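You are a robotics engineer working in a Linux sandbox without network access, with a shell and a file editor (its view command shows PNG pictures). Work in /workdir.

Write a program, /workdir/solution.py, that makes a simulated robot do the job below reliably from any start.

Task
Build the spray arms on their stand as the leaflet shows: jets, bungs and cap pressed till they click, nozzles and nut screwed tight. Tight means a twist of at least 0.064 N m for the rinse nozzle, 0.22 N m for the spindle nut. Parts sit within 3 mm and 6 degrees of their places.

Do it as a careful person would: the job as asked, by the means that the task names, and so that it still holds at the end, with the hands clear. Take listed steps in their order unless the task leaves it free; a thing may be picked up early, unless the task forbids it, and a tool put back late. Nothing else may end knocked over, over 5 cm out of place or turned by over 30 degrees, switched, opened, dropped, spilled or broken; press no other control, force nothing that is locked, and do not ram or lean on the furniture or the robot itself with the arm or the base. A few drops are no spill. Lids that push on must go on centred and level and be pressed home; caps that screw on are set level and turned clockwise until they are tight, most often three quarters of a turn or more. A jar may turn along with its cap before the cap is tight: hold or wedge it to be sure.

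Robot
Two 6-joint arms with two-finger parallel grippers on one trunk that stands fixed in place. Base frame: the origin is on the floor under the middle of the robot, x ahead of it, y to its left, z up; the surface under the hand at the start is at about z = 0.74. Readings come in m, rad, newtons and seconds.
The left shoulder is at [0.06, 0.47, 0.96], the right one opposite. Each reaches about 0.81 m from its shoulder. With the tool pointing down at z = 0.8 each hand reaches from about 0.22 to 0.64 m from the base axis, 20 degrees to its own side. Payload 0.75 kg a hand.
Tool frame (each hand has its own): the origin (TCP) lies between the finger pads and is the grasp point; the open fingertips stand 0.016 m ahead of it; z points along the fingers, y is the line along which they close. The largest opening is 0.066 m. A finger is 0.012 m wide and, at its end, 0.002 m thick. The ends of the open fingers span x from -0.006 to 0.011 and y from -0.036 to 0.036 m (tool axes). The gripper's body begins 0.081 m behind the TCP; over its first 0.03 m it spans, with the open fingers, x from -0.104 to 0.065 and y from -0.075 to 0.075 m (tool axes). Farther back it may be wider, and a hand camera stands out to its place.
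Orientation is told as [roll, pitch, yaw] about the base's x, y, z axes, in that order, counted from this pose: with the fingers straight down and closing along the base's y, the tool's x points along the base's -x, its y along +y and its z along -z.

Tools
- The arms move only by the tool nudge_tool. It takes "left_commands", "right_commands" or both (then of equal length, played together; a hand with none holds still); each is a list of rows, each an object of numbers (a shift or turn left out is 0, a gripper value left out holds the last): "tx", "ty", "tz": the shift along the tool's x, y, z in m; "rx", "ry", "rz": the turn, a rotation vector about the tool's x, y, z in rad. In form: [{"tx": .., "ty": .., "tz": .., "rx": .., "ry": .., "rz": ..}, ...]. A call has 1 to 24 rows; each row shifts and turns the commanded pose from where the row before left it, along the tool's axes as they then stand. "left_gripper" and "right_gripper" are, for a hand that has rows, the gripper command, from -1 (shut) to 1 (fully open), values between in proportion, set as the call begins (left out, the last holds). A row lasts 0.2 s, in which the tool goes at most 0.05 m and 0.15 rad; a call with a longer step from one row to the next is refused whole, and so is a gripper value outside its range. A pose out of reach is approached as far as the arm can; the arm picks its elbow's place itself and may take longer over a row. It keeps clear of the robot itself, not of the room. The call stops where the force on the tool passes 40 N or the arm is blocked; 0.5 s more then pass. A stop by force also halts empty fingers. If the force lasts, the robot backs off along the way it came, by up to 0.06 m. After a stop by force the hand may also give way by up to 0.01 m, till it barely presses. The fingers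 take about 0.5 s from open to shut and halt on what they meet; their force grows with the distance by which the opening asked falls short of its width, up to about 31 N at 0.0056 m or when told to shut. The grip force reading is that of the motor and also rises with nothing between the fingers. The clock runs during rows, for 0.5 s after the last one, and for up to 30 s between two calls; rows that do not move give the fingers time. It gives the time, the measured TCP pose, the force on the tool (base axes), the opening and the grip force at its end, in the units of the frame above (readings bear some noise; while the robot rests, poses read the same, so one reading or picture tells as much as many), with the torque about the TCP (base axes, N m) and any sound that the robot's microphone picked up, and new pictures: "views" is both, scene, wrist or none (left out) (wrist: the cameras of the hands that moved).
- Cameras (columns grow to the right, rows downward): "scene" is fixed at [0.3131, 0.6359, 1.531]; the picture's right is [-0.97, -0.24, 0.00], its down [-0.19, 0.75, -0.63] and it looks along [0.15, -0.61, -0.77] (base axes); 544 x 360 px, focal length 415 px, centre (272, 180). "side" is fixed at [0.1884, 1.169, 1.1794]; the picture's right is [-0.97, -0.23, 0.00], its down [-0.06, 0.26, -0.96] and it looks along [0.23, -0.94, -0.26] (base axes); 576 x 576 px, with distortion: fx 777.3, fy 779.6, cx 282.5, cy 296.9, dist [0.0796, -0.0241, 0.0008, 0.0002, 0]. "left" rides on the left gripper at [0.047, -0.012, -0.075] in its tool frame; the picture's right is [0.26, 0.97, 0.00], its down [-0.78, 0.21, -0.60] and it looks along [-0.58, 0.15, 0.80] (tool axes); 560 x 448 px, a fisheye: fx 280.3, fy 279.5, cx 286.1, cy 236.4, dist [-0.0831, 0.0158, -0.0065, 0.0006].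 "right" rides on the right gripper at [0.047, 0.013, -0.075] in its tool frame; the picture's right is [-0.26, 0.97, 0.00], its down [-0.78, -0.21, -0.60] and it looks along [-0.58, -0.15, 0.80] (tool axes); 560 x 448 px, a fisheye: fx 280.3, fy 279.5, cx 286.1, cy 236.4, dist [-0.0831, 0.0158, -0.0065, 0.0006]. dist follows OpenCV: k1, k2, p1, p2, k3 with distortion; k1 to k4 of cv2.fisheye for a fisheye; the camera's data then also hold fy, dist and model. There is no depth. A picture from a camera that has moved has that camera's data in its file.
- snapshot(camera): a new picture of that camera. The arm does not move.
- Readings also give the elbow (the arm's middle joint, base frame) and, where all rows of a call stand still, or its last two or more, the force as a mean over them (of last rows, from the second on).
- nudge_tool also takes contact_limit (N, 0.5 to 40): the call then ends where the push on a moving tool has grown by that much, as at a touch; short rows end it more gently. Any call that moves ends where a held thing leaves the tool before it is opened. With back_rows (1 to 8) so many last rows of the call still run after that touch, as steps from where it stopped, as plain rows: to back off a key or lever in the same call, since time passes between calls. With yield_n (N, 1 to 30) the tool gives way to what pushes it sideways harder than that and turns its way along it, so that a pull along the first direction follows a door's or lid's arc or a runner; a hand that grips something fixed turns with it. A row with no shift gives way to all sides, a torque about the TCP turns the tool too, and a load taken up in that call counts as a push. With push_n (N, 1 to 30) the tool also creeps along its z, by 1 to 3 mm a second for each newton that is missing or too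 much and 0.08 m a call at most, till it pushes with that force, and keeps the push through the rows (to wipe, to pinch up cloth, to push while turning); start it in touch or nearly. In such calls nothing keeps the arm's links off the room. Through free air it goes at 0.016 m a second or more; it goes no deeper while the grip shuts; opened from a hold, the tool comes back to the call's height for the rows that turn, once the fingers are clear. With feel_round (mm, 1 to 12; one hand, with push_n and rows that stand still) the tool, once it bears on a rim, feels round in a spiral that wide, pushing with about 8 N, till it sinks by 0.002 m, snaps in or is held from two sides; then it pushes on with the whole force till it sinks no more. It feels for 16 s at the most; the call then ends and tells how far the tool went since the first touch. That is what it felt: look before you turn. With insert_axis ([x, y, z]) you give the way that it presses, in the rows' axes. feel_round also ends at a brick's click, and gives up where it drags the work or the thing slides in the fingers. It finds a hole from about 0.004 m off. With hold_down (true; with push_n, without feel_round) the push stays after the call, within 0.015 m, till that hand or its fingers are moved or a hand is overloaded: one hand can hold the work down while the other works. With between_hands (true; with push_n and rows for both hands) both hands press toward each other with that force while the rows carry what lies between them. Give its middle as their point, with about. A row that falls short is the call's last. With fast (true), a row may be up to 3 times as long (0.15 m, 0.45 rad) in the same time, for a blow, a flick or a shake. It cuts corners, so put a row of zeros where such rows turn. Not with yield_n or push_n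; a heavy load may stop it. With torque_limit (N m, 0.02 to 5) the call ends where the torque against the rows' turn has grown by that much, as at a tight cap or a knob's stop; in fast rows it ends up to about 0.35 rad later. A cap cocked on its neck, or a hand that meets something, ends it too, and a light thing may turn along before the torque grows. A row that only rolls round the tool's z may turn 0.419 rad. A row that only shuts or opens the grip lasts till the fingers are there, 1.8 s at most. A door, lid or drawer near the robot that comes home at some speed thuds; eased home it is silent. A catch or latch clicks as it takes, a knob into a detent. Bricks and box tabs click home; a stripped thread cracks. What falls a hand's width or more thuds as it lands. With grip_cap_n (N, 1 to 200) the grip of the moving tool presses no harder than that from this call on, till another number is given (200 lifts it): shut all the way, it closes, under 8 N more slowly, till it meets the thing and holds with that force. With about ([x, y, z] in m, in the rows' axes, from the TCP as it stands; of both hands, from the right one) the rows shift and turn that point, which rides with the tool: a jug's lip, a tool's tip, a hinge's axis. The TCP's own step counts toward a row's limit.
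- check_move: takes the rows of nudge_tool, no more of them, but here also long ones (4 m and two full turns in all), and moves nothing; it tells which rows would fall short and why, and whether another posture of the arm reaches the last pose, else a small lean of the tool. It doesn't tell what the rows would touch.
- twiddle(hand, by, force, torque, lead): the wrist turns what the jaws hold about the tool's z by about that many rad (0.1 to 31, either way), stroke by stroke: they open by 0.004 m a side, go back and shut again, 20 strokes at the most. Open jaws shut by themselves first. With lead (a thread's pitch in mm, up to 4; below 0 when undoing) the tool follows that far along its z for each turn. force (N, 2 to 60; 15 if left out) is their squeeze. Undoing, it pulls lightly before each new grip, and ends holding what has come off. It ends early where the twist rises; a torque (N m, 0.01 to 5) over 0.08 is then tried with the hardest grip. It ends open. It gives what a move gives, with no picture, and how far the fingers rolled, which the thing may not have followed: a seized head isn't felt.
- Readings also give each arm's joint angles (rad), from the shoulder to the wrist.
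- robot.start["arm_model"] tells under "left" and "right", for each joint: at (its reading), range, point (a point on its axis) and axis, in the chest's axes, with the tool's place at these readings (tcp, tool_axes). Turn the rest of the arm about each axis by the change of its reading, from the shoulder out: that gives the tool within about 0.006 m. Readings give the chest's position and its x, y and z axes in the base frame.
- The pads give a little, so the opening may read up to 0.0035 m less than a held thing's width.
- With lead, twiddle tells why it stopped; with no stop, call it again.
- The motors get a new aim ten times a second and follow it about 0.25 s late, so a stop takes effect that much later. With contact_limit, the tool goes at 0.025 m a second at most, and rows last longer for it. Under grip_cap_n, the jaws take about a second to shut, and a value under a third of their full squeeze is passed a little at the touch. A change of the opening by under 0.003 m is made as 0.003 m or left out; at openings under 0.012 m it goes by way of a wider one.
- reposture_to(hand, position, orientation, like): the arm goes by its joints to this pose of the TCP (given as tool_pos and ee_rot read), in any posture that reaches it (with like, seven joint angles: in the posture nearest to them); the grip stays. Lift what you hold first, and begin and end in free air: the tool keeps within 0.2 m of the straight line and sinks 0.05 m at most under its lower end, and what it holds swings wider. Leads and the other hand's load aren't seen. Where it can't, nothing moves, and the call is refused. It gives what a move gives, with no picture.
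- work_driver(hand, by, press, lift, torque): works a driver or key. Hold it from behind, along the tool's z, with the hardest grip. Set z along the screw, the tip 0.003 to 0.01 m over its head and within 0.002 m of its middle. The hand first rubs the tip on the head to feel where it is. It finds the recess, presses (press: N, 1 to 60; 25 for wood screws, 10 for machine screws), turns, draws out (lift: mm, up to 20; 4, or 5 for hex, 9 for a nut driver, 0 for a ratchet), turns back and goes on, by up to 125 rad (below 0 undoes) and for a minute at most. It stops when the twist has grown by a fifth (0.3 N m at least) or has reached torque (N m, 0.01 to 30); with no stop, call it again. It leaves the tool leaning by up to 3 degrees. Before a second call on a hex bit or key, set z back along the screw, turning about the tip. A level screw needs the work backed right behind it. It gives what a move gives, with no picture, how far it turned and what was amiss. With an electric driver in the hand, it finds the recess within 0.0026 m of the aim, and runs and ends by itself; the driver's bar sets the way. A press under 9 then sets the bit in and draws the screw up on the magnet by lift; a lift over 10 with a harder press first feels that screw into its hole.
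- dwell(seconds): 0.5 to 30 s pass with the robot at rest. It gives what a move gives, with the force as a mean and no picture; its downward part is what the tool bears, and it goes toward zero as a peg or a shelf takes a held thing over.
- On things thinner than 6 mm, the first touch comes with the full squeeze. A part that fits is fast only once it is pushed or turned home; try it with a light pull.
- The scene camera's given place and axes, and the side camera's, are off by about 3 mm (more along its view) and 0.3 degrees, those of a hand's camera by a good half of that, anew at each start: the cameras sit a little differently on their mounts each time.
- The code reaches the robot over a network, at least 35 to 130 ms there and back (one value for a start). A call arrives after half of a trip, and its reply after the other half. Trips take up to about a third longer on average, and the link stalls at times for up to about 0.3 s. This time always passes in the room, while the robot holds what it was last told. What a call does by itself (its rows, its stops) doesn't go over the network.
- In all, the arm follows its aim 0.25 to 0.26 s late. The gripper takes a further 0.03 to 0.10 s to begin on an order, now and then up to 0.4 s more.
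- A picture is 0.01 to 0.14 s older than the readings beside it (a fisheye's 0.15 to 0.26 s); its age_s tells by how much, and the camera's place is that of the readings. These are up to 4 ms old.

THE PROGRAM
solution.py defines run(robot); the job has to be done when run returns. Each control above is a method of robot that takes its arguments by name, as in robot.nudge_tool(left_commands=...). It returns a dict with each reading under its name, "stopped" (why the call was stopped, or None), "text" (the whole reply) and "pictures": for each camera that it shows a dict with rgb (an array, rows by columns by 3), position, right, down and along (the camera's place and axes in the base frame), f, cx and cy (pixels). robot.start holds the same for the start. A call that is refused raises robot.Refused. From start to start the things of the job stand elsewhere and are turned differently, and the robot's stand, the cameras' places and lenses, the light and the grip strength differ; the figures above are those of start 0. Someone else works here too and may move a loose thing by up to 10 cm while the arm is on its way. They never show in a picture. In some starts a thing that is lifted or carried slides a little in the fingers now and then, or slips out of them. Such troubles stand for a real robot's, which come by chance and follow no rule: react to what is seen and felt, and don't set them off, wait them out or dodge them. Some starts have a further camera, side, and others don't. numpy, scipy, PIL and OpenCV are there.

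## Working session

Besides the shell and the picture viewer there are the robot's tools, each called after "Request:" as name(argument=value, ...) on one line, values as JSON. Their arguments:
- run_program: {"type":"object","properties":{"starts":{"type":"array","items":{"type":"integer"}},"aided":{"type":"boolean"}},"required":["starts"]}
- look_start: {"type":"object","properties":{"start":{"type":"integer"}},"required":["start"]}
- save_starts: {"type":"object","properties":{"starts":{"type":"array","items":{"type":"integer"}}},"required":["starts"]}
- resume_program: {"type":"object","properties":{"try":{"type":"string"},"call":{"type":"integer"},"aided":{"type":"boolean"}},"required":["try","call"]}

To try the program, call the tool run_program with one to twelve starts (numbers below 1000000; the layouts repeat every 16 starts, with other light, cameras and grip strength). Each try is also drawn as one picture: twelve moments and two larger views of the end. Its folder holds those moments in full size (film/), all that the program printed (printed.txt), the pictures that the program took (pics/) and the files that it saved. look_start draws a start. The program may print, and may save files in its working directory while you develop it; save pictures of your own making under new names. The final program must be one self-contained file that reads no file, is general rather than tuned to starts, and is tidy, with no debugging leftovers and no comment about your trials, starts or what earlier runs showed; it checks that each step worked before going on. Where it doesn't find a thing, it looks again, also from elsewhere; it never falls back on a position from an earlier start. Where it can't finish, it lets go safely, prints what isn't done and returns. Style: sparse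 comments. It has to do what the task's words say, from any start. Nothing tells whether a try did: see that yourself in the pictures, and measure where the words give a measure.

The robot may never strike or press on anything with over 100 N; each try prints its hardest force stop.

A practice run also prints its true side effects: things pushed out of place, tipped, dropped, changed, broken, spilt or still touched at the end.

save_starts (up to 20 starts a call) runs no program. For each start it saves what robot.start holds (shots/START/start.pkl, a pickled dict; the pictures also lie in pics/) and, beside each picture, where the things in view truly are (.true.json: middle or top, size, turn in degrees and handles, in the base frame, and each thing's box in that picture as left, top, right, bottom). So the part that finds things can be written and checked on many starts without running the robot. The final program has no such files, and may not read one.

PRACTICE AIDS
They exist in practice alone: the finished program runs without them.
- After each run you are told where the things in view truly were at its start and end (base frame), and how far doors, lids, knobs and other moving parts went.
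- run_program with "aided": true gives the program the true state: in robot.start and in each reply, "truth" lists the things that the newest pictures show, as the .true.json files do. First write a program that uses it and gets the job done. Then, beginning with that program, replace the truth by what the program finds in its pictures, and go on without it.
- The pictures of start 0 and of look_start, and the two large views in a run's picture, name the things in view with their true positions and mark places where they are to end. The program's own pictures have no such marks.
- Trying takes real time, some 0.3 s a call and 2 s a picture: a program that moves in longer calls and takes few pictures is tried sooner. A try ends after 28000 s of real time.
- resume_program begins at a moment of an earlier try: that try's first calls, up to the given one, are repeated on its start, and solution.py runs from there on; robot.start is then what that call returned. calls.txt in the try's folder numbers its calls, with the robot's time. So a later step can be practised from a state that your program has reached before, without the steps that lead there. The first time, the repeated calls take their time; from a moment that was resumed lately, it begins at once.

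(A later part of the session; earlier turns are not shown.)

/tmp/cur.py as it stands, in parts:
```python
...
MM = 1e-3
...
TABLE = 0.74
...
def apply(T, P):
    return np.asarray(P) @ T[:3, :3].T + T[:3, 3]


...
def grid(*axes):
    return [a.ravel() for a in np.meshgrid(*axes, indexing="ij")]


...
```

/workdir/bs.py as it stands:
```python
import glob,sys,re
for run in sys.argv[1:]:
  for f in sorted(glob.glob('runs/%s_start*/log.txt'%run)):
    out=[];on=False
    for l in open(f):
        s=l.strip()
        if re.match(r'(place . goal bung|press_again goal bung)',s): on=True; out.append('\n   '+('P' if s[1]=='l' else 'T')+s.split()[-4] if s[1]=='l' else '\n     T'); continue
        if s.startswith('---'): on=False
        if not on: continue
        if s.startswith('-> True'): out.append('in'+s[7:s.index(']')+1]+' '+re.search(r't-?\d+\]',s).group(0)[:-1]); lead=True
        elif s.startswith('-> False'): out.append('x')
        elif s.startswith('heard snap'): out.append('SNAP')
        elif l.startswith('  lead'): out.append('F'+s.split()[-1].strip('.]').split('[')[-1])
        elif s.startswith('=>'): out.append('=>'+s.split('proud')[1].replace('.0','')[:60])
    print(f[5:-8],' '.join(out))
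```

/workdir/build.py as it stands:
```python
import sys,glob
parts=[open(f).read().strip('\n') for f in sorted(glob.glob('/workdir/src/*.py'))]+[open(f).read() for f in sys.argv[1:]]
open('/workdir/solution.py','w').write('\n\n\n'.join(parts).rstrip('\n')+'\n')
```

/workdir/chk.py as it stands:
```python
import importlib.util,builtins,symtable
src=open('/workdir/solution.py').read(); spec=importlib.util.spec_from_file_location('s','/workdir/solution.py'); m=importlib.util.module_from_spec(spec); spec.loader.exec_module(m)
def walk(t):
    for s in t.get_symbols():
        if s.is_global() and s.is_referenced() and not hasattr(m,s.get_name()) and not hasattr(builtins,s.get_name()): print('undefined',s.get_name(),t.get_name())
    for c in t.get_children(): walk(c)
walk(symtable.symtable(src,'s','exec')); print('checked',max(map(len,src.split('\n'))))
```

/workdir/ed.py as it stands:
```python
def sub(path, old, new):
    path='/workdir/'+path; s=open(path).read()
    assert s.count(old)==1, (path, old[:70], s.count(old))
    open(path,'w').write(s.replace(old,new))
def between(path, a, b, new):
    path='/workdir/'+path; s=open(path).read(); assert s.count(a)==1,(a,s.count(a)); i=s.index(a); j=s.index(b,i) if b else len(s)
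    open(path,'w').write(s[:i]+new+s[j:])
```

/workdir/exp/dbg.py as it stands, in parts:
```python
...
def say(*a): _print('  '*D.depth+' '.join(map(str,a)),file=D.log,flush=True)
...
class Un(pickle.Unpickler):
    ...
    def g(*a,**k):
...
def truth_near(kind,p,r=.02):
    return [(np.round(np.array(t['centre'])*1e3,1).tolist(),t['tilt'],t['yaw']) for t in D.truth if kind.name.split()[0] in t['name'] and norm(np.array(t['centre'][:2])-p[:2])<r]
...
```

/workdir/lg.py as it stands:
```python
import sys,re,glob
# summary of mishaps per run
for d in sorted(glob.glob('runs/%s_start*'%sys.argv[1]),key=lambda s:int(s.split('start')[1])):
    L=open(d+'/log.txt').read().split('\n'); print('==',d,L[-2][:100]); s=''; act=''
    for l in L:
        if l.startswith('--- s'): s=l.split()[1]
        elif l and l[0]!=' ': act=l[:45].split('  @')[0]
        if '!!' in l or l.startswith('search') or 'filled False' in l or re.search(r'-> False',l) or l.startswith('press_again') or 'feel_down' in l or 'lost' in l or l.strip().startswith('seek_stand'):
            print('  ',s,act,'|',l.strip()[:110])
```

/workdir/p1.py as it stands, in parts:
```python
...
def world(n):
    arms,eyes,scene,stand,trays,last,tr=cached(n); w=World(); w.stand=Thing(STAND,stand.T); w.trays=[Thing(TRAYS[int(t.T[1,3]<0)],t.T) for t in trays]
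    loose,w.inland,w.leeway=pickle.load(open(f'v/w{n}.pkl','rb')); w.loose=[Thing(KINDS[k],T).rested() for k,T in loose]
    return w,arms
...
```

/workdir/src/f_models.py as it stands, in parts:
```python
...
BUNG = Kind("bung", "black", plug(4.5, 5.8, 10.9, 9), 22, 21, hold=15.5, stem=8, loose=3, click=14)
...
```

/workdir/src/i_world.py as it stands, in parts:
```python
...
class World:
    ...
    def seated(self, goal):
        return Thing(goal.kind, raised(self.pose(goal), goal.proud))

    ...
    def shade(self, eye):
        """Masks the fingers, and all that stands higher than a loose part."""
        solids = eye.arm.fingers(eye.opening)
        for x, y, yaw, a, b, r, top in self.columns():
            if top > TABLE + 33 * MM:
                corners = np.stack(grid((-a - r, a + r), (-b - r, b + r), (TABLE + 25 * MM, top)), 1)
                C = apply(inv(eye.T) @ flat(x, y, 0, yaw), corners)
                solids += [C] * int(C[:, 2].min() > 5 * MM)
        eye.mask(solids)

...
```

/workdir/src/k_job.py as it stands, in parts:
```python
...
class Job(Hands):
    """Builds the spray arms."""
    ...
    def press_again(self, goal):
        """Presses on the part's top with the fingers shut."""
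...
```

View /tmp/a.png

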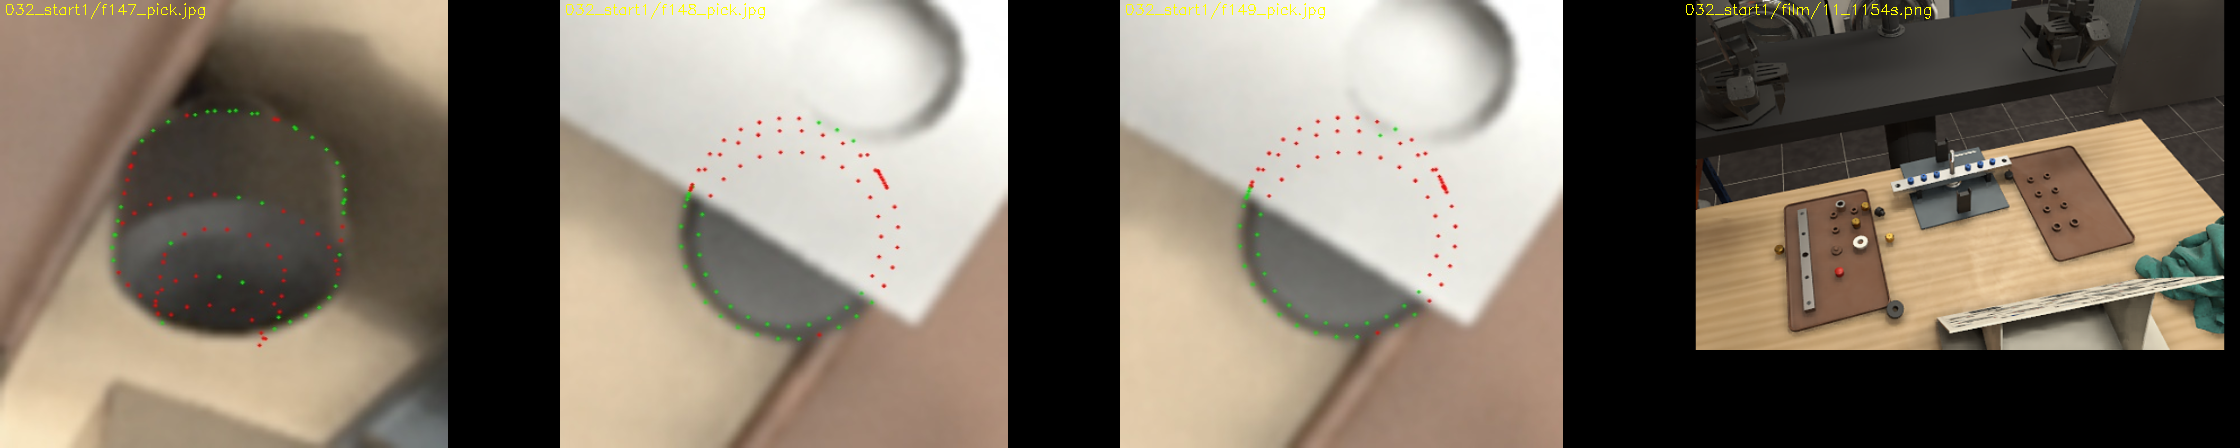

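```bash
cd /workdir; cat > /tmp/e.py <<'E'
from ed import *
W='src/i_world.py'
sub(W,'''            if top > TABLE + 33 * MM:
                corners = np.stack(grid((-a - r, a + r), (-b - r, b + r), (TABLE + 25 * MM, top)), 1)
''','''            cuts = np.linspace(-a - r, a + r, int(a / (15 * MM)) + 2) if top > TABLE + 33 * MM else []
            for ends in zip(cuts, cuts[1:]):
                corners = np.stack(grid(ends, (-b - r, b + r), (TABLE + 25 * MM, top)), 1)
''')
E
python3 /tmp/e.py; cat > exp/e17.py <<'E'
_pl=Job.place
def place2(j,a,g):
    _pl(j,a,g)
    if g.kind is BUNG and g.done:
        t=truth_near(g.kind,j.world.seated(g).middle)
        if t and t[0][1]>=2:
            j.press_again(g); g.done=g.filled=True; g.proud=0.0
Job.place=place2
_pr=Job.press
def press2(j,a,g,p):
    z=apply(a.pose,p); _pr(j,a,g,p); say('pressed',g.done,(apply(a.pose,p)-z)*1e3)
Job.press=press2
E
python3 build.py exp/dbg.py exp/e17.py; python3 chk.py
```

```text
undefined y top
undefined x top
undefined z top
undefined piece top
checked 226
```

Request:
run_program(starts=[1,6,9,11,13,14,15,8,4,7,10,12], aided=true)

```text
start 1: the program ran to its end; ended at 1338 s after 477 calls; force stops 0; side effects: none; picture: runs/033_start1/film.png
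truly, at the start (base frame, m): spindle stand middle [0.57, 0.019, 0.801], turned -111.0 degrees; wide wash arm middle [0.54, 0.332, 0.753], turned 0.0 degrees; narrow rinse arm middle [0.54, -0.337, 0.751], turned 0.0 degrees; bearing ring middle [0.54, -0.218, 0.755], turned 90.0 degrees; bearing ring middle [0.54, -0.272, 0.755], turned 90.0 degrees; spacer sleeve middle [0.422, -0.248, 0.754], turned -5.0 degrees; wash jet middle [0.465, 0.265, 0.756], turned 90.0 degrees; wash jet middle [0.465, 0.22, 0.756], turned 90.0 degrees; wash jet middle [0.504, 0.432, 0.747], turned -124.0 degrees; wash jet middle [0.515, 0.22, 0.756], turned 90.0 degrees; wash jet middle [0.565, 0.293, 0.751], turned -54.0 degrees; wash jet middle [0.565, 0.22, 0.756], turned 90.0 degrees; end bung middle [0.62, 0.265, 0.756], turned 90.0 degrees; end bung middle [0.62, 0.22, 0.756], turned 90.0 degrees; rinse nozzle middle [0.442, -0.193, 0.754], turned -158.0 degrees; rinse nozzle middle [0.507, -0.391, 0.75], turned 79.0 degrees
truly, at the end (base frame, m): spindle stand middle [0.417, 0.035, 0.801], turned -89.0 degrees; wide wash arm middle [0.417, 0.036, 0.781], turned -88.0 degrees; narrow rinse arm middle [0.537, -0.338, 0.754], turned -1.0 degrees; bearing ring middle [0.417, 0.035, 0.768], turned 132.0 degrees; bearing ring middle [0.54, -0.272, 0.755], turned 90.0 degrees; spacer sleeve middle [0.418, 0.035, 0.8], turned 42.0 degrees; wash jet middle [0.414, 0.14, 0.793], turned 23.0 degrees; wash jet middle [0.415, 0.108, 0.793], turned 151.0 degrees; wash jet middle [0.42, -0.036, 0.793], turned 179.0 degrees; wash jet middle [0.416, 0.076, 0.793], turned 161.0 degrees; wash jet middle [0.421, -0.068, 0.793], turned 91.0 degrees; wash jet middle [0.419, -0.004, 0.793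], turned 1.0 degrees; end bung middle [0.421, -0.1, 0.792], turned -96.0 degrees; end bung middle [0.413, 0.172, 0.792], turned 151.0 degrees; rinse nozzle middle [0.442, -0.193, 0.754], turned -158.0 degrees; rinse nozzle middle [0.507, -0.391, 0.75], turned 79.0 degrees
undone ['narrow arm', 'nozzle', 'nozzle', 'nozzle', 'nozzle', 'ring', 'nut', 'cap'] t 1338

start 6: the program ran to its end; ended at 1997 s after 921 calls; force stops 0; side effects: none; picture: runs/033_start6/film.png
truly, at the start (base frame, m): spindle stand middle [0.503, -0.014, 0.801], turned -62.0 degrees; wide wash arm middle [0.49, 0.332, 0.753], turned 0.0 degrees; narrow rinse arm middle [0.49, -0.337, 0.751], turned 0.0 degrees; bearing ring middle [0.49, -0.218, 0.755], turned 90.0 degrees; bearing ring middle [0.49, -0.272, 0.755], turned 90.0 degrees; spacer sleeve middle [0.55, -0.218, 0.754], turned 90.0 degrees; wash jet middle [0.483, 0.4, 0.747], turned 83.0 degrees; wash jet middle [0.415, 0.22, 0.756], turned 90.0 degrees; wash jet middle [0.377, 0.246, 0.751], turned -37.0 degrees; wash jet middle [0.465, 0.22, 0.756], turned 90.0 degrees; wash jet middle [0.461, 0.405, 0.747], turned -148.0 degrees; wash jet middle [0.515, 0.22, 0.756], turned 90.0 degrees; end bung middle [0.511, 0.413, 0.751], turned -6.0 degrees; end bung middle [0.582, 0.163, 0.75], turned 172.0 degrees; rinse nozzle middle [0.39, -0.22, 0.756], turned 90.0 degrees; rinse nozzle middle [0.561, -0.395, 0.75], turned 130.0 degrees
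truly, at the end (base frame, m): spindle stand middle [0.386, 0.024, 0.801], turned -85.0 degrees; wide wash arm middle [0.385, 0.024, 0.781], turned -85.0 degrees; narrow rinse arm middle [0.386, 0.024, 0.817], turned -175.0 degrees; bearing ring middle [0.386, 0.023, 0.768], turned 126.0 degrees; bearing ring middle [0.385, 0.023, 0.828], turned 74.0 degrees; spacer sleeve middle [0.386, 0.023, 0.8], turned 71.0 degrees; wash jet middle [0.391, -0.048, 0.793], turned -86.0 degrees; wash jet middle [0.376, 0.128, 0.793], turned -6.0 degrees; wash jet middle [0.389, -0.016, 0.793], turned -131.0 degrees; wash jet middle [0.379, 0.096, 0.793], turned -5.0 degrees; wash jet middle [0.394, -0.079, 0.793], turned 173.0 degrees; wash jet middle [0.381, 0.064, 0.793], turned 24.0 degrees; end bung middle [0.397, -0.111, 0.792], turned 158.0 degrees; end bung middle [0.373, 0.16, 0.792], turned 47.0 degrees; rinse nozzle middle [0.328, 0.019, 0.827], turned 56.0 degrees; rinse nozzle middle [0.444, 0.029, 0.827], turned 105.0 degrees
undone ['nut', 'cap'] t 1997

start 9: the program ran to its end; ended at 1449 s after 636 calls; force stops 0; side effects: none; picture: runs/033_start9/film.png
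truly, at the start (base frame, m): spindle stand middle [0.493, -0.007, 0.801], turned 9.0 degrees; wide wash arm middle [0.44, 0.332, 0.753], turned 0.0 degrees; narrow rinse arm middle [0.434, -0.34, 0.751], turned -1.0 degrees; bearing ring middle [0.435, -0.221, 0.755], turned 89.0 degrees; bearing ring middle [0.435, -0.275, 0.755], turned 89.0 degrees; spacer sleeve middle [0.504, -0.165, 0.75], turned -171.0 degrees; wash jet middle [0.467, 0.394, 0.747], turned 14.0 degrees; wash jet middle [0.365, 0.22, 0.756], turned 90.0 degrees; wash jet middle [0.415, 0.265, 0.756], turned 90.0 degrees; wash jet middle [0.415, 0.22, 0.756], turned 90.0 degrees; wash jet middle [0.463, 0.292, 0.751], turned 8.0 degrees; wash jet middle [0.465, 0.22, 0.756], turned 90.0 degrees; end bung middle [0.52, 0.265, 0.756], turned 90.0 degrees; end bung middle [0.527, 0.193, 0.754], turned -164.0 degrees; rinse nozzle middle [0.401, -0.421, 0.75], turned 157.0 degrees; rinse nozzle middle [0.395, -0.161, 0.75], turned -148.0 degrees
truly, at the end (base frame, m): spindle stand middle [0.391, 0.004, 0.801], turned 1.0 degrees; wide wash arm middle [0.39, 0.004, 0.781], turned 1.0 degrees; narrow rinse arm middle [0.39, 0.005, 0.817], turned 91.0 degrees; bearing ring middle [0.391, 0.004, 0.768], turned 121.0 degrees; bearing ring middle [0.391, 0.004, 0.828], turned 131.0 degrees; spacer sleeve middle [0.391, 0.005, 0.8], turned -90.0 degrees; wash jet middle [0.494, 0.006, 0.793], turned 87.0 degrees; wash jet middle [0.286, 0.002, 0.793], turned -10.0 degrees; wash jet middle [0.35, 0.003, 0.793], turned -30.0 degrees; wash jet middle [0.318, 0.003, 0.793], turned 143.0 degrees; wash jet middle [0.462, 0.005, 0.793], turned 47.0 degrees; wash jet middle [0.43, 0.005, 0.793], turned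 120.0 degrees; end bung middle [0.254, 0.002, 0.792], turned 131.0 degrees; end bung middle [0.526, 0.007, 0.792], turned -124.0 degrees; rinse nozzle middle [0.389, 0.063, 0.827], turned 35.0 degrees; rinse nozzle middle [0.393, -0.113, 0.827], turned -126.0 degrees
undone [] t 1449

start 11: the program ran to its end; ended at 1447 s after 668 calls; force stops 0; side effects: none; picture: runs/033_start11/film.png
truly, at the start (base frame, m): spindle stand middle [0.502, -0.026, 0.801], turned -87.0 degrees; wide wash arm middle [0.447, 0.284, 0.753], turned 4.0 degrees; narrow rinse arm middle [0.44, -0.387, 0.751], turned 0.0 degrees; bearing ring middle [0.44, -0.268, 0.755], turned 90.0 degrees; bearing ring middle [0.44, -0.322, 0.755], turned 90.0 degrees; spacer sleeve middle [0.49, -0.274, 0.754], turned 140.0 degrees; wash jet middle [0.34, 0.218, 0.751], turned -70.0 degrees; wash jet middle [0.381, 0.167, 0.756], turned 94.0 degrees; wash jet middle [0.449, 0.21, 0.751], turned -28.0 degrees; wash jet middle [0.431, 0.171, 0.756], turned 94.0 degrees; wash jet middle [0.437, 0.366, 0.747], turned 15.0 degrees; wash jet middle [0.48, 0.174, 0.756], turned 94.0 degrees; end bung middle [0.509, 0.23, 0.754], turned 4.0 degrees; end bung middle [0.529, 0.108, 0.751], turned 172.0 degrees; rinse nozzle middle [0.5, -0.199, 0.75], turned -44.0 degrees; rinse nozzle middle [0.351, -0.25, 0.754], turned -87.0 degrees
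truly, at the end (base frame, m): spindle stand middle [0.377, -0.023, 0.801], turned -99.0 degrees; wide wash arm middle [0.377, -0.022, 0.781], turned -99.0 degrees; narrow rinse arm middle [0.377, -0.023, 0.817], turned -10.0 degrees; bearing ring middle [0.376, -0.023, 0.768], turned 142.0 degrees; bearing ring middle [0.377, -0.023, 0.828], turned -176.0 degrees; spacer sleeve middle [0.376, -0.023, 0.8], turned -109.0 degrees; wash jet middle [0.365, -0.093, 0.793], turned -149.0 degrees; wash jet middle [0.394, 0.08, 0.793], turned 36.0 degrees; wash jet middle [0.36, -0.125, 0.793], turned 176.0 degrees; wash jet middle [0.383, 0.017, 0.793], turned 35.0 degrees; wash jet middle [0.37, -0.062, 0.793], turned 3.0 degrees; wash jet middle [0.388, 0.049, 0.793], turned 4.0 degrees; end bung middle [0.399, 0.112, 0.792], turned 55.0 degrees; end bung middle [0.354, -0.156, 0.793], turned 42.0 degrees; rinse nozzle middle [0.493, -0.043, 0.827], turned -64.0 degrees; rinse nozzle middle [0.434, -0.033, 0.827], turned -16.0 degrees
undone [] t 1447

start 13: the program ran to its end; ended at 1374 s after 636 calls; force stops 0; side effects: none; picture: runs/033_start13/film.png
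truly, at the start (base frame, m): spindle stand middle [0.514, -0.058, 0.801], turned -83.0 degrees; wide wash arm middle [0.44, 0.282, 0.753], turned 0.0 degrees; narrow rinse arm middle [0.44, -0.387, 0.751], turned 0.0 degrees; bearing ring middle [0.44, -0.268, 0.755], turned 90.0 degrees; bearing ring middle [0.44, -0.322, 0.755], turned 90.0 degrees; spacer sleeve middle [0.327, -0.332, 0.754], turned -11.0 degrees; wash jet middle [0.365, 0.215, 0.756], turned 90.0 degrees; wash jet middle [0.365, 0.17, 0.756], turned 90.0 degrees; wash jet middle [0.471, 0.356, 0.747], turned 100.0 degrees; wash jet middle [0.415, 0.17, 0.756], turned 90.0 degrees; wash jet middle [0.358, 0.349, 0.75], turned 83.0 degrees; wash jet middle [0.465, 0.17, 0.756], turned 90.0 degrees; end bung middle [0.52, 0.215, 0.756], turned 90.0 degrees; end bung middle [0.519, 0.098, 0.75], turned 56.0 degrees; rinse nozzle middle [0.36, -0.473, 0.75], turned 169.0 degrees; rinse nozzle middle [0.395, -0.21, 0.75], turned -14.0 degrees
truly, at the end (base frame, m): spindle stand middle [0.367, -0.023, 0.801], turned -107.0 degrees; wide wash arm middle [0.367, -0.022, 0.781], turned -107.0 degrees; narrow rinse arm middle [0.367, -0.023, 0.817], turned -18.0 degrees; bearing ring middle [0.367, -0.023, 0.768], turned 144.0 degrees; bearing ring middle [0.367, -0.023, 0.828], turned 163.0 degrees; spacer sleeve middle [0.367, -0.023, 0.8], turned 92.0 degrees; wash jet middle [0.398, 0.077, 0.793], turned 13.0 degrees; wash jet middle [0.389, 0.047, 0.793], turned 162.0 degrees; wash jet middle [0.379, 0.016, 0.793], turned -39.0 degrees; wash jet middle [0.355, -0.06, 0.793], turned 22.0 degrees; wash jet middle [0.336, -0.121, 0.793], turned 99.0 degrees; wash jet middle [0.345, -0.091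, 0.793], turned 83.0 degrees; end bung middle [0.408, 0.108, 0.793], turned 3.0 degrees; end bung middle [0.326, -0.152, 0.792], turned 30.0 degrees; rinse nozzle middle [0.48, -0.059, 0.827], turned 53.0 degrees; rinse nozzle middle [0.312, -0.005, 0.827], turned 58.0 degrees
undone [] t 1374

start 14: the program ran to its end; ended at 1524 s after 674 calls; force stops 0; side effects: none; picture: runs/033_start14/film.png
truly, at the start (base frame, m): spindle stand middle [0.483, -0.019, 0.801], turned -10.0 degrees; wide wash arm middle [0.446, 0.289, 0.753], turned 0.0 degrees; narrow rinse arm middle [0.44, -0.387, 0.751], turned 0.0 degrees; bearing ring middle [0.44, -0.268, 0.755], turned 90.0 degrees; bearing ring middle [0.44, -0.322, 0.755], turned 90.0 degrees; spacer sleeve middle [0.5, -0.268, 0.754], turned 90.0 degrees; wash jet middle [0.371, 0.222, 0.756], turned 90.0 degrees; wash jet middle [0.37, 0.177, 0.756], turned 90.0 degrees; wash jet middle [0.402, 0.209, 0.751], turned 7.0 degrees; wash jet middle [0.42, 0.177, 0.756], turned 90.0 degrees; wash jet middle [0.336, 0.21, 0.751], turned 5.0 degrees; wash jet middle [0.47, 0.176, 0.756], turned 90.0 degrees; end bung middle [0.509, 0.236, 0.754], turned -42.0 degrees; end bung middle [0.518, 0.148, 0.754], turned 109.0 degrees; rinse nozzle middle [0.474, -0.175, 0.75], turned -53.0 degrees; rinse nozzle middle [0.33, -0.237, 0.754], turned 153.0 degrees
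truly, at the end (base frame, m): spindle stand middle [0.396, -0.004, 0.801], turned 13.0 degrees; wide wash arm middle [0.396, -0.004, 0.781], turned 14.0 degrees; narrow rinse arm middle [0.396, -0.004, 0.817], turned -77.0 degrees; bearing ring middle [0.397, -0.005, 0.768], turned 134.0 degrees; bearing ring middle [0.396, -0.005, 0.828], turned 154.0 degrees; spacer sleeve middle [0.396, -0.005, 0.8], turned 53.0 degrees; wash jet middle [0.326, -0.021, 0.793], turned -17.0 degrees; wash jet middle [0.357, -0.014, 0.793], turned -18.0 degrees; wash jet middle [0.497, 0.02, 0.793], turned 58.0 degrees; wash jet middle [0.295, -0.029, 0.793], turned 143.0 degrees; wash jet middle [0.466, 0.013, 0.793], turned 68.0 degrees; wash jet middle [0.434, 0.005, 0.793], turned 142.0 degrees; end bung middle [0.263, -0.036, 0.792], turned 12.0 degrees; end bung middle [0.528, 0.028, 0.793], turned 153.0 degrees; rinse nozzle middle [0.369, 0.111, 0.827], turned 135.0 degrees; rinse nozzle middle [0.423, -0.119, 0.827], turned 96.0 degrees
undone [] t 1524

start 15: the program ran to its end; ended at 1593 s after 715 calls; force stops 0; side effects: none; picture: runs/033_start15/film.png
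truly, at the start (base frame, m): spindle stand middle [0.611, -0.085, 0.801], turned -93.0 degrees; wide wash arm middle [0.54, 0.224, 0.753], turned 4.0 degrees; narrow rinse arm middle [0.54, -0.437, 0.751], turned 0.0 degrees; bearing ring middle [0.54, -0.318, 0.755], turned 90.0 degrees; bearing ring middle [0.54, -0.372, 0.755], turned 90.0 degrees; spacer sleeve middle [0.6, -0.318, 0.754], turned 90.0 degrees; wash jet middle [0.557, 0.187, 0.751], turned 14.0 degrees; wash jet middle [0.473, 0.107, 0.756], turned 94.0 degrees; wash jet middle [0.617, 0.18, 0.751], turned 115.0 degrees; wash jet middle [0.523, 0.11, 0.756], turned 94.0 degrees; wash jet middle [0.519, 0.304, 0.747], turned 167.0 degrees; wash jet middle [0.573, 0.114, 0.756], turned 94.0 degrees; end bung middle [0.612, 0.304, 0.751], turned -175.0 degrees; end bung middle [0.628, 0.098, 0.755], turned 60.0 degrees; rinse nozzle middle [0.422, -0.336, 0.754], turned -124.0 degrees; rinse nozzle middle [0.538, -0.251, 0.75], turned 33.0 degrees
truly, at the end (base frame, m): spindle stand middle [0.433, -0.063, 0.801], turned -94.0 degrees; wide wash arm middle [0.432, -0.062, 0.781], turned -94.0 degrees; narrow rinse arm middle [0.433, -0.063, 0.817], turned -5.0 degrees; bearing ring middle [0.432, -0.063, 0.768], turned 86.0 degrees; bearing ring middle [0.432, -0.063, 0.828], turned 106.0 degrees; spacer sleeve middle [0.433, -0.063, 0.8], turned 46.0 degrees; wash jet middle [0.424, -0.166, 0.793], turned -63.0 degrees; wash jet middle [0.44, 0.041, 0.793], turned 110.0 degrees; wash jet middle [0.427, -0.134, 0.793], turned 166.0 degrees; wash jet middle [0.437, 0.01, 0.793], turned 139.0 degrees; wash jet middle [0.429, -0.102, 0.793], turned -24.0 degrees; wash jet middle [0.435,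 -0.022, 0.793], turned 39.0 degrees; end bung middle [0.422, -0.198, 0.793], turned 160.0 degrees; end bung middle [0.442, 0.073, 0.793], turned -15.0 degrees; rinse nozzle middle [0.375, -0.058, 0.827], turned -19.0 degrees; rinse nozzle middle [0.49, -0.067, 0.827], turned -12.0 degrees
undone [] t 1593

start 8: the program ran to its end; ended at 1772 s after 767 calls; force stops 0; side effects: none; picture: runs/033_start8/film.png
truly, at the start (base frame, m): spindle stand middle [0.504, 0.077, 0.801], turned 6.0 degrees; wide wash arm middle [0.49, 0.382, 0.753], turned 0.0 degrees; narrow rinse arm middle [0.49, -0.287, 0.751], turned 0.0 degrees; bearing ring middle [0.491, -0.168, 0.755], turned 91.0 degrees; bearing ring middle [0.49, -0.222, 0.755], turned 90.0 degrees; spacer sleeve middle [0.492, -0.097, 0.75], turned 133.0 degrees; wash jet middle [0.434, 0.324, 0.751], turned 3.0 degrees; wash jet middle [0.415, 0.27, 0.756], turned 90.0 degrees; wash jet middle [0.534, 0.327, 0.751], turned 114.0 degrees; wash jet middle [0.465, 0.27, 0.756], turned 90.0 degrees; wash jet middle [0.532, 0.45, 0.75], turned 87.0 degrees; wash jet middle [0.515, 0.27, 0.756], turned 90.0 degrees; end bung middle [0.57, 0.315, 0.756], turned 90.0 degrees; end bung middle [0.57, 0.27, 0.756], turned 90.0 degrees; rinse nozzle middle [0.39, -0.247, 0.754], turned 106.0 degrees; rinse nozzle middle [0.38, -0.19, 0.753], turned 21.0 degrees
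truly, at the end (base frame, m): spindle stand middle [0.391, 0.044, 0.801], turned 11.0 degrees; wide wash arm middle [0.391, 0.044, 0.781], turned 11.0 degrees; narrow rinse arm middle [0.391, 0.045, 0.817], turned 101.0 degrees; bearing ring middle [0.391, 0.044, 0.828], turned 157.0 degrees; bearing ring middle [0.391, 0.043, 0.768], turned 131.0 degrees; spacer sleeve middle [0.391, 0.044, 0.8], turned 135.0 degrees; wash jet middle [0.461, 0.057, 0.793], turned 48.0 degrees; wash jet middle [0.289, 0.024, 0.793], turned 3.0 degrees; wash jet middle [0.43, 0.051, 0.793], turned -135.0 degrees; wash jet middle [0.351, 0.036, 0.793], turned -24.0 degrees; wash jet middle [0.493, 0.064, 0.793], turned 105.0 degrees; wash jet middle [0.32, 0.03, 0.793], turned -19.0 degrees; end bung middle [0.257, 0.017, 0.793], turned 112.0 degrees; end bung middle [0.524, 0.07, 0.792], turned 81.0 degrees; rinse nozzle middle [0.412, -0.071, 0.827], turned 166.0 degrees; rinse nozzle middle [0.38, 0.102, 0.827], turned 0.0 degrees
undone ['nut', 'cap'] t 1772

start 4: the program ran to its end; ended at 1618 s after 724 calls; force stops 0; side effects: none; picture: runs/033_start4/film.png
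truly, at the start (base frame, m): spindle stand middle [0.48, -0.089, 0.801], turned 34.0 degrees; wide wash arm middle [0.442, 0.245, 0.753], turned 0.0 degrees; narrow rinse arm middle [0.44, -0.437, 0.751], turned 0.0 degrees; bearing ring middle [0.44, -0.318, 0.755], turned 90.0 degrees; bearing ring middle [0.44, -0.372, 0.755], turned 90.0 degrees; spacer sleeve middle [0.5, -0.318, 0.754], turned 90.0 degrees; wash jet middle [0.44, 0.194, 0.751], turned 95.0 degrees; wash jet middle [0.367, 0.133, 0.756], turned 90.0 degrees; wash jet middle [0.336, 0.201, 0.751], turned 53.0 degrees; wash jet middle [0.417, 0.133, 0.756], turned 90.0 degrees; wash jet middle [0.491, 0.191, 0.751], turned 137.0 degrees; wash jet middle [0.467, 0.133, 0.756], turned 90.0 degrees; end bung middle [0.416, 0.282, 0.754], turned -81.0 degrees; end bung middle [0.522, 0.133, 0.756], turned 90.0 degrees; rinse nozzle middle [0.395, -0.336, 0.754], turned 169.0 degrees; rinse nozzle middle [0.368, -0.264, 0.75], turned 175.0 degrees
truly, at the end (base frame, m): spindle stand middle [0.382, -0.051, 0.801], turned 6.0 degrees; wide wash arm middle [0.382, -0.051, 0.781], turned -174.0 degrees; narrow rinse arm middle [0.382, -0.051, 0.817], turned 95.0 degrees; bearing ring middle [0.382, -0.051, 0.768], turned 128.0 degrees; bearing ring middle [0.382, -0.052, 0.828], turned 127.0 degrees; spacer sleeve middle [0.382, -0.051, 0.8], turned -156.0 degrees; wash jet middle [0.453, -0.043, 0.793], turned 95.0 degrees; wash jet middle [0.278, -0.061, 0.793], turned 158.0 degrees; wash jet middle [0.485, -0.04, 0.793], turned 102.0 degrees; wash jet middle [0.342, -0.055, 0.793], turned 135.0 degrees; wash jet middle [0.421, -0.046, 0.792], turned -22.0 degrees; wash jet middle [0.31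, -0.058, 0.793], turned -16.0 degrees; end bung middle [0.246, -0.064, 0.792], turned -64.0 degrees; end bung middle [0.517, -0.037, 0.793], turned 57.0 degrees; rinse nozzle middle [0.387, -0.109, 0.827], turned 175.0 degrees; rinse nozzle middle [0.376, 0.007, 0.827], turned -139.0 degrees
undone [] t 1618

start 7: the program ran to its end; ended at 1410 s after 664 calls; force stops 0; side effects: none; picture: runs/033_start7/film.png
truly, at the start (base frame, m): spindle stand middle [0.472, -0.025, 0.801], turned -85.0 degrees; wide wash arm middle [0.44, 0.282, 0.753], turned 0.0 degrees; narrow rinse arm middle [0.44, -0.387, 0.751], turned 0.0 degrees; bearing ring middle [0.44, -0.268, 0.755], turned 90.0 degrees; bearing ring middle [0.44, -0.322, 0.755], turned 90.0 degrees; spacer sleeve middle [0.5, -0.214, 0.75], turned 0.0 degrees; wash jet middle [0.365, 0.215, 0.756], turned 90.0 degrees; wash jet middle [0.365, 0.17, 0.756], turned 90.0 degrees; wash jet middle [0.48, 0.344, 0.747], turned 98.0 degrees; wash jet middle [0.415, 0.17, 0.756], turned 90.0 degrees; wash jet middle [0.465, 0.215, 0.756], turned 90.0 degrees; wash jet middle [0.465, 0.17, 0.756], turned 90.0 degrees; end bung middle [0.52, 0.215, 0.756], turned 90.0 degrees; end bung middle [0.63, 0.093, 0.75], turned 41.0 degrees; rinse nozzle middle [0.315, -0.297, 0.754], turned 128.0 degrees; rinse nozzle middle [0.406, -0.197, 0.75], turned -8.0 degrees
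truly, at the end (base frame, m): spindle stand middle [0.4, -0.024, 0.801], turned -110.0 degrees; wide wash arm middle [0.4, -0.024, 0.781], turned 70.0 degrees; narrow rinse arm middle [0.4, -0.024, 0.817], turned -20.0 degrees; bearing ring middle [0.4, -0.024, 0.768], turned 143.0 degrees; bearing ring middle [0.4, -0.025, 0.828], turned 154.0 degrees; spacer sleeve middle [0.4, -0.024, 0.8], turned 60.0 degrees; wash jet middle [0.413, 0.013, 0.793], turned 158.0 degrees; wash jet middle [0.424, 0.043, 0.793], turned 139.0 degrees; wash jet middle [0.364, -0.122, 0.793], turned 157.0 degrees; wash jet middle [0.435, 0.073, 0.793], turned 150.0 degrees; wash jet middle [0.386, -0.062, 0.793], turned 0.0 degrees; wash jet middle [0.375, -0.092, 0.793], turned 49.0 degrees; end bung middle [0.446, 0.104, 0.792], turned 2.0 degrees; end bung middle [0.353, -0.152, 0.793], turned 15.0 degrees; rinse nozzle middle [0.346, -0.004, 0.827], turned 98.0 degrees; rinse nozzle middle [0.289, 0.016, 0.827], turned -58.0 degrees
undone [] t 1410

start 10: the program ran to its end; ended at 1664 s after 820 calls; force stops 0; side effects: none; picture: runs/033_start10/film.png
truly, at the start (base frame, m): spindle stand middle [0.582, -0.014, 0.801], turned -89.0 degrees; wide wash arm middle [0.54, 0.332, 0.753], turned 0.0 degrees; narrow rinse arm middle [0.532, -0.342, 0.751], turned 0.0 degrees; bearing ring middle [0.533, -0.223, 0.755], turned 90.0 degrees; bearing ring middle [0.533, -0.277, 0.755], turned 90.0 degrees; spacer sleeve middle [0.567, -0.156, 0.75], turned 136.0 degrees; wash jet middle [0.448, 0.293, 0.751], turned -49.0 degrees; wash jet middle [0.465, 0.22, 0.756], turned 90.0 degrees; wash jet middle [0.515, 0.265, 0.756], turned 90.0 degrees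; wash jet middle [0.515, 0.22, 0.756], turned 90.0 degrees; wash jet middle [0.596, 0.263, 0.751], turned -57.0 degrees; wash jet middle [0.565, 0.22, 0.756], turned 90.0 degrees; end bung middle [0.514, 0.392, 0.75], turned -110.0 degrees; end bung middle [0.653, 0.135, 0.75], turned -57.0 degrees; rinse nozzle middle [0.485, -0.247, 0.754], turned -32.0 degrees; rinse nozzle middle [0.475, -0.408, 0.749], turned 9.0 degrees
truly, at the end (base frame, m): spindle stand middle [0.415, 0.037, 0.801], turned -90.0 degrees; wide wash arm middle [0.415, 0.037, 0.781], turned -90.0 degrees; narrow rinse arm middle [0.415, 0.037, 0.817], turned 179.0 degrees; bearing ring middle [0.415, 0.036, 0.768], turned 129.0 degrees; bearing ring middle [0.414, 0.036, 0.828], turned 19.0 degrees; spacer sleeve middle [0.415, 0.036, 0.8], turned 133.0 degrees; wash jet middle [0.415, -0.035, 0.793], turned 178.0 degrees; wash jet middle [0.416, 0.141, 0.793], turned 119.0 degrees; wash jet middle [0.416, 0.077, 0.793], turned 129.0 degrees; wash jet middle [0.416, 0.109, 0.793], turned 120.0 degrees; wash jet middle [0.415, -0.067, 0.793], turned 123.0 degrees; wash jet middle [0.415, -0.003, 0.793], turned -21.0 degrees; end bung middle [0.416, 0.173, 0.792], turned -141.0 degrees; end bung middle [0.414, -0.099, 0.792], turned -98.0 degrees; rinse nozzle middle [0.297, 0.038, 0.827], turned 37.0 degrees; rinse nozzle middle [0.533, 0.035, 0.827], turned 90.0 degrees
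undone ['nut', 'cap'] t 1664

start 12: the program ran to its end; ended at 1572 s after 756 calls; force stops 0; side effects: none; picture: runs/033_start12/film.png
truly, at the start (base frame, m): spindle stand middle [0.543, -0.031, 0.801], turned -90.0 degrees; wide wash arm middle [0.49, 0.282, 0.753], turned 0.0 degrees; narrow rinse arm middle [0.485, -0.395, 0.751], turned 2.0 degrees; bearing ring middle [0.481, -0.276, 0.755], turned 92.0 degrees; bearing ring middle [0.483, -0.33, 0.755], turned 92.0 degrees; spacer sleeve middle [0.545, -0.185, 0.75], turned -85.0 degrees; wash jet middle [0.44, 0.342, 0.747], turned 41.0 degrees; wash jet middle [0.415, 0.17, 0.756], turned 90.0 degrees; wash jet middle [0.445, 0.206, 0.751], turned -97.0 degrees; wash jet middle [0.465, 0.17, 0.756], turned 90.0 degrees; wash jet middle [0.528, 0.244, 0.751], turned -5.0 degrees; wash jet middle [0.515, 0.17, 0.756], turned 90.0 degrees; end bung middle [0.581, 0.246, 0.755], turned 159.0 degrees; end bung middle [0.572, 0.116, 0.75], turned -17.0 degrees; rinse nozzle middle [0.475, -0.195, 0.75], turned -157.0 degrees; rinse nozzle middle [0.532, -0.245, 0.754], turned -121.0 degrees
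truly, at the end (base frame, m): spindle stand middle [0.395, -0.011, 0.801], turned -100.0 degrees; wide wash arm middle [0.394, -0.011, 0.781], turned -100.0 degrees; narrow rinse arm middle [0.395, -0.011, 0.817], turned -10.0 degrees; bearing ring middle [0.394, -0.012, 0.768], turned 143.0 degrees; bearing ring middle [0.395, -0.012, 0.828], turned 163.0 degrees; spacer sleeve middle [0.395, -0.011, 0.8], turned -134.0 degrees; wash jet middle [0.376, -0.114, 0.793], turned 149.0 degrees; wash jet middle [0.407, 0.059, 0.793], turned 40.0 degrees; wash jet middle [0.382, -0.082, 0.793], turned -179.0 degrees; wash jet middle [0.412, 0.091, 0.793], turned 20.0 degrees; wash jet middle [0.401, 0.028, 0.793], turned 69.0 degrees; wash jet middle [0.387, -0.051, 0.793], turned 50.0 degrees; end bung middle [0.418, 0.122, 0.792], turned -18.0 degrees; end bung middle [0.371, -0.145, 0.792], turned -7.0 degrees; rinse nozzle middle [0.452, -0.021, 0.827], turned 153.0 degrees; rinse nozzle middle [0.511, -0.032, 0.827], turned -131.0 degrees
undone [] t 1572
```

```bash
cd /workdir; python3 bs.py 033 | cut -c1-150 | sed 's/=> 0 \[(\[[0-9]*, -\?[0-9]*, /=>/' | tr '\n' ' ' | sed 's/033_start/\n033_start/g; s/  */ /g' | cut -c1-420
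```

```text
033_start1 Px136 in [0.8 0.1 3.2] t9 F13 SNAP F12 F3 =>793], 2, 150)] T F2 F9 F15 F20 F22 F25 F7 =>792], 0, 151)] Px-136 in [ 0.7 -0.8 3.4] t-45 F13 SNAP F16 F8 =>794], 4, -95)] T F1 F9 F12 F16 F20 F25 F6 =>792], 0, -96)] 
033_start10 Px-136 in [-0.4 1.2 3.6] t1 F12 SNAP F12 F5 =>793], 2, -140)] T F0 F10 F13 F17 F19 F22 F1 =>792], 0, -140)] Px136 in [ 0.1 -0.9 3.4] t28 SNAP F13 F11 =>792], 0, -98)] 
033_start11 Px-136 in [-1. -0.4 3.7] t-2 F13 SNAP F13 F4 =>793], 2, 56)] T F1 F9 F12 F15 F19 F24 F5 =>792], 0, 56)] Px136 in [-0.1 0.8 3.3] t-45 SNAP F10 F7 =>793], 1, 43)] 
033_start12 Px136 in [ 0.4 -0.4 1.3] t27 SNAP F14 F8 =>792], 1, -7)] Px-136 in [-0.6 0. 5. ] t-57 F14 SNAP F15 F5 =>792], 0, -18)] 
033_start13 Px-136 in [-0.1 0.9 3.9] t2 SNAP F8 F4 =>793], 1, 3)] Px136 in [ 0.5 -0.6 2.7] t23 SNAP F11 F4 =>792], 0, 30)] 
033_start14 Px-136 in [-1.5 -1.4 3.6] t2 SNAP F12 F4 =>792], 0, 11)] Px136 in [-0. 0.5 1.5] t13 SNAP F13 F4 =>793], 1, 153)] 
033_start15 Px136 in [ 0.6 -0.6 3.4] t38 SNAP F10 F5 =>793], 1, -15)] Px-136 in [ 0.6 -0.4 3. ] t-51 SNAP F11 F7 =>793], 1, 160)] 
033_start4 Px-136 in [-0.8 0.5 3.8] t0 SNAP F9 F5 =>793], 2, -64)] T F2 F7 F9 F15 F19 F21 F6 =>792], 0, -64)] Px136 Px136 in [0.2 0.4 0.2] t23 SNAP F15 F10 =>793], 1, 56)] 
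033_start6 Px136 Px-136 in [0.5 0.9 2.9] t2 F12 SNAP F12 F4 =>793], 2, 50)] T F1 F10 F13 F16 F20 F23 F4 =>792], 0, 50)] Px136 in [ 0.5 -0.2 0.9] t-29 SNAP F12 F6 =>793], 2, 161)] T F1 F7 F13 F15 F20 F23 F2 =>792], 0, 161)] 
033_start7 Px-136 in [-0.5 -0.3 3. ] t1 F15 SNAP F13 F3 =>792], 1, 2)] Px136 in [0.6 1. 2.7] t28 F17 F18 F25 F30 F30 F6 in [-3.6 -2.5 -6.2] t25 F16 F19 F22 F21 F29 F7 in [ 0.6 -0.2 3.7] t25 F18 F21 F24 T F10 F17 F20 SNAP F19 F1 =>793], 1, 15)] 
033_start8 Px-136 in [ 0.3 -0.7 4.3] t2 SNAP F10 F4 =>792], 1, 114)] Px136 in [0.2 1.7 1.5] t7 SNAP F14 F10 =>793], 2, 82)] T F1 F12 F14 F16 F21 F24 F4 =>792], 0, 82)] 
033_start9 Px-136 in [0.1 0.2 2.6] t1 SNAP F12 F3 =>793], 3, 131)] T F1 F9 F15 F18 F21 F22 F5 =>792], 0, 131)] Px136 in [ 0.1 -0.5 2.2] t23 SNAP F15 F10 =>792], 0, -124)] 
```

```bash
cd /workdir; python3 lg.py 033 | grep -v "press_again goal bung" | cut -c1-150 | awk '/^==/{n=0} {if(n++<14)print}'
```

```text
== runs/033_start1 END ['narrow arm', 'nozzle', 'nozzle', 'nozzle', 'nozzle', 'ring', 'nut', 'cap'] 1337.5
   s011 press_again goal jet x-104 z10 | press_again goal jet x-104 z10  @218 509s
   s012 pick L bung(620,264,754 t0 h-0 tr1) 1 | !! Trouble the left arm fell short: stopped in row 5 (left hand): the held thing left the tool; the co
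   s019 pick R narrow arm(538,-339,749 t1 h-0 tr1) 69 | !! Trouble the fingers missed the narrow arm
   s020 inspect narrow arm(537,-339,751 t0 h-0 tr0)   | -> [ring(538,-274,753 t0 h0 tr1)] lost
   s021 search  | search   @347 802s
   s021 examine L goal narrow arm x0 z70 | => filled False done False proud 0.0 []
   s022 search  | search   @372 910s
   s022 examine L goal narrow arm x0 z70 | => filled False done False proud 0.0 []
   s023 search  | search   @398 1015s
   s023 examine L goal narrow arm x0 z70 | => filled False done False proud 0.0 []
   s024 search  | search   @424 1124s
   s024 examine L goal narrow arm x0 z70 | => filled False done False proud 0.0 []
   s025 search  | search   @450 1226s
== runs/033_start4 END [] 1618.0
   s009 press_again goal jet x40 z10 | press_again goal jet x40 z10  @156 393s
   s010 press_again goal jet x40 z10 | press_again goal jet x40 z10  @169 420s
   s012 press_again goal jet x72 z10 | press_again goal jet x72 z10  @200 483s
   s017 place L goal bung x136 z10 | !! Trouble the bung can't be brought to its place in this grip
   s033 place R goal cap x0 z111 | !! Trouble something is in the right hand's way
== runs/033_start6 END ['nut', 'cap'] 1996.6
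   s012 search  | search   @186 463s
   s013 pick L jet(430,392,746 t90 h-67 tr1) 72 | !! Trouble the fingers missed the jet
   s018 place L goal bung x136 z10 | !! Trouble something is in the left hand's way
   s034 screw goal nut x0 z92 | !! Trouble the left arm fell short: out of reach
   s035 screw goal nut x0 z92 | !! Trouble the fingers missed the nut
   s036 screw goal nut x0 z92 | !! Trouble something is in the left hand's way
   s037 screw goal nut x0 z92 | !! Trouble the left arm fell short: out of reach
   s038 screw goal nut x0 z92 | !! Trouble no hand can turn the nut
   s039 screw goal nut x0 z92 | !! Trouble no hand can turn the nut
   s040 screw goal nut x0 z92 | !! Trouble no hand can turn the nut
   s041 screw goal nut x0 z92 | !! Trouble no hand can turn the nut
   s042 screw goal nut x0 z92 | !! Trouble no hand can turn the nut
   s043 screw goal nut x0 z92 | !! Trouble no hand can turn the nut
== runs/033_start7 END [] 1409.9
   s014 place L goal bung x136 z10 | !! Trouble the left arm fell short: out of reach
== runs/033_start8 END ['nut', 'cap'] 1772.1
   s019 pick R narrow arm(487,-292,749 t0 h-1 tr1) 70 | !! Trouble the right arm fell short: stopped in row 6 (right hand): the held thing left the to
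   s022 inspect nozzle(190,-532,751 t90 h42 tr0) | -> [ring(489,-173,753 t0 h0 tr1)] lost
   s031 search  | search   @492 1175s
   s036 pick R ring(488,-174,754 t0 h-0 tr1) 2 | -> False [488,-173,803 y50 t10] cost 0.1
   s040 screw goal nut x0 z92 | !! Trouble the left arm fell short: out of reach
   s041 screw goal nut x0 z92 | !! Trouble the fingers missed the nut
   s042 screw goal nut x0 z92 | !! Trouble the left arm fell short: out of reach
   s043 screw goal nut x0 z92 | !! Trouble the fingers missed the nut
   s044 screw goal nut x0 z92 | !! Trouble no hand can turn the nut
   s045 screw goal nut x0 z92 | !! Trouble no hand can turn the nut
   s046 screw goal nut x0 z92 | !! Trouble no hand can turn the nut
   s047 screw goal nut x0 z92 | !! Trouble no hand can turn the nut
   s048 screw goal nut x0 z92 | !! Trouble no hand can turn the nut
== runs/033_start9 END [] 1448.7
   s009 pick L jet(477,282,752 t90 h-136 tr1) 63 | !! Trouble something is in the left hand's way
   s019 pick R spacer(510,-175,749 t0 h0 tr1) 1 | -> False [510,-172,794 y80 t5] cost 0.1
== runs/033_start10 END ['nut', 'cap'] 1663.5
   s015 place R goal spacer x0 z50 | feel_down   @296 657s
   s029 screw goal nut x0 z92 | !! Trouble the left arm fell short: out of reach
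   s030 screw goal nut x0 z92 | !! Trouble the left arm fell short: out of reach
   s031 screw goal nut x0 z92 | !! Trouble something is in the left hand's way
   s032 screw goal nut x0 z92 | !! Trouble the left arm fell short: out of reach
   s033 screw goal nut x0 z92 | !! Trouble no hand can turn the nut
   s034 screw goal nut x0 z92 | !! Trouble no hand can turn the nut
   s035 screw goal nut x0 z92 | !! Trouble no hand can turn the nut
   s036 screw goal nut x0 z92 | !! Trouble no hand can turn the nut
   s037 screw goal nut x0 z92 | !! Trouble no hand can turn the nut
   s038 screw goal nut x0 z92 | !! Trouble no hand can turn the nut
   s039 screw goal nut x0 z92 | !! Trouble no hand can turn the nut
   s040 screw goal nut x0 z92 | !! Trouble no hand can turn the nut
== runs/033_start11 END [] 1447.4
== runs/033_start12 END [] 1571.7
   s002 haul  | seek_stand []  @58 154s
== runs/033_start13 END [] 1373.7
== runs/033_start14 END [] 1523.5
   s011 press_again goal jet x72 z10 | press_again goal jet x72 z10  @244 557s
== runs/033_start15 END [] 1593.2
   s009 press_again goal jet x-40 z10 | press_again goal jet x-40 z10  @168 413s
```

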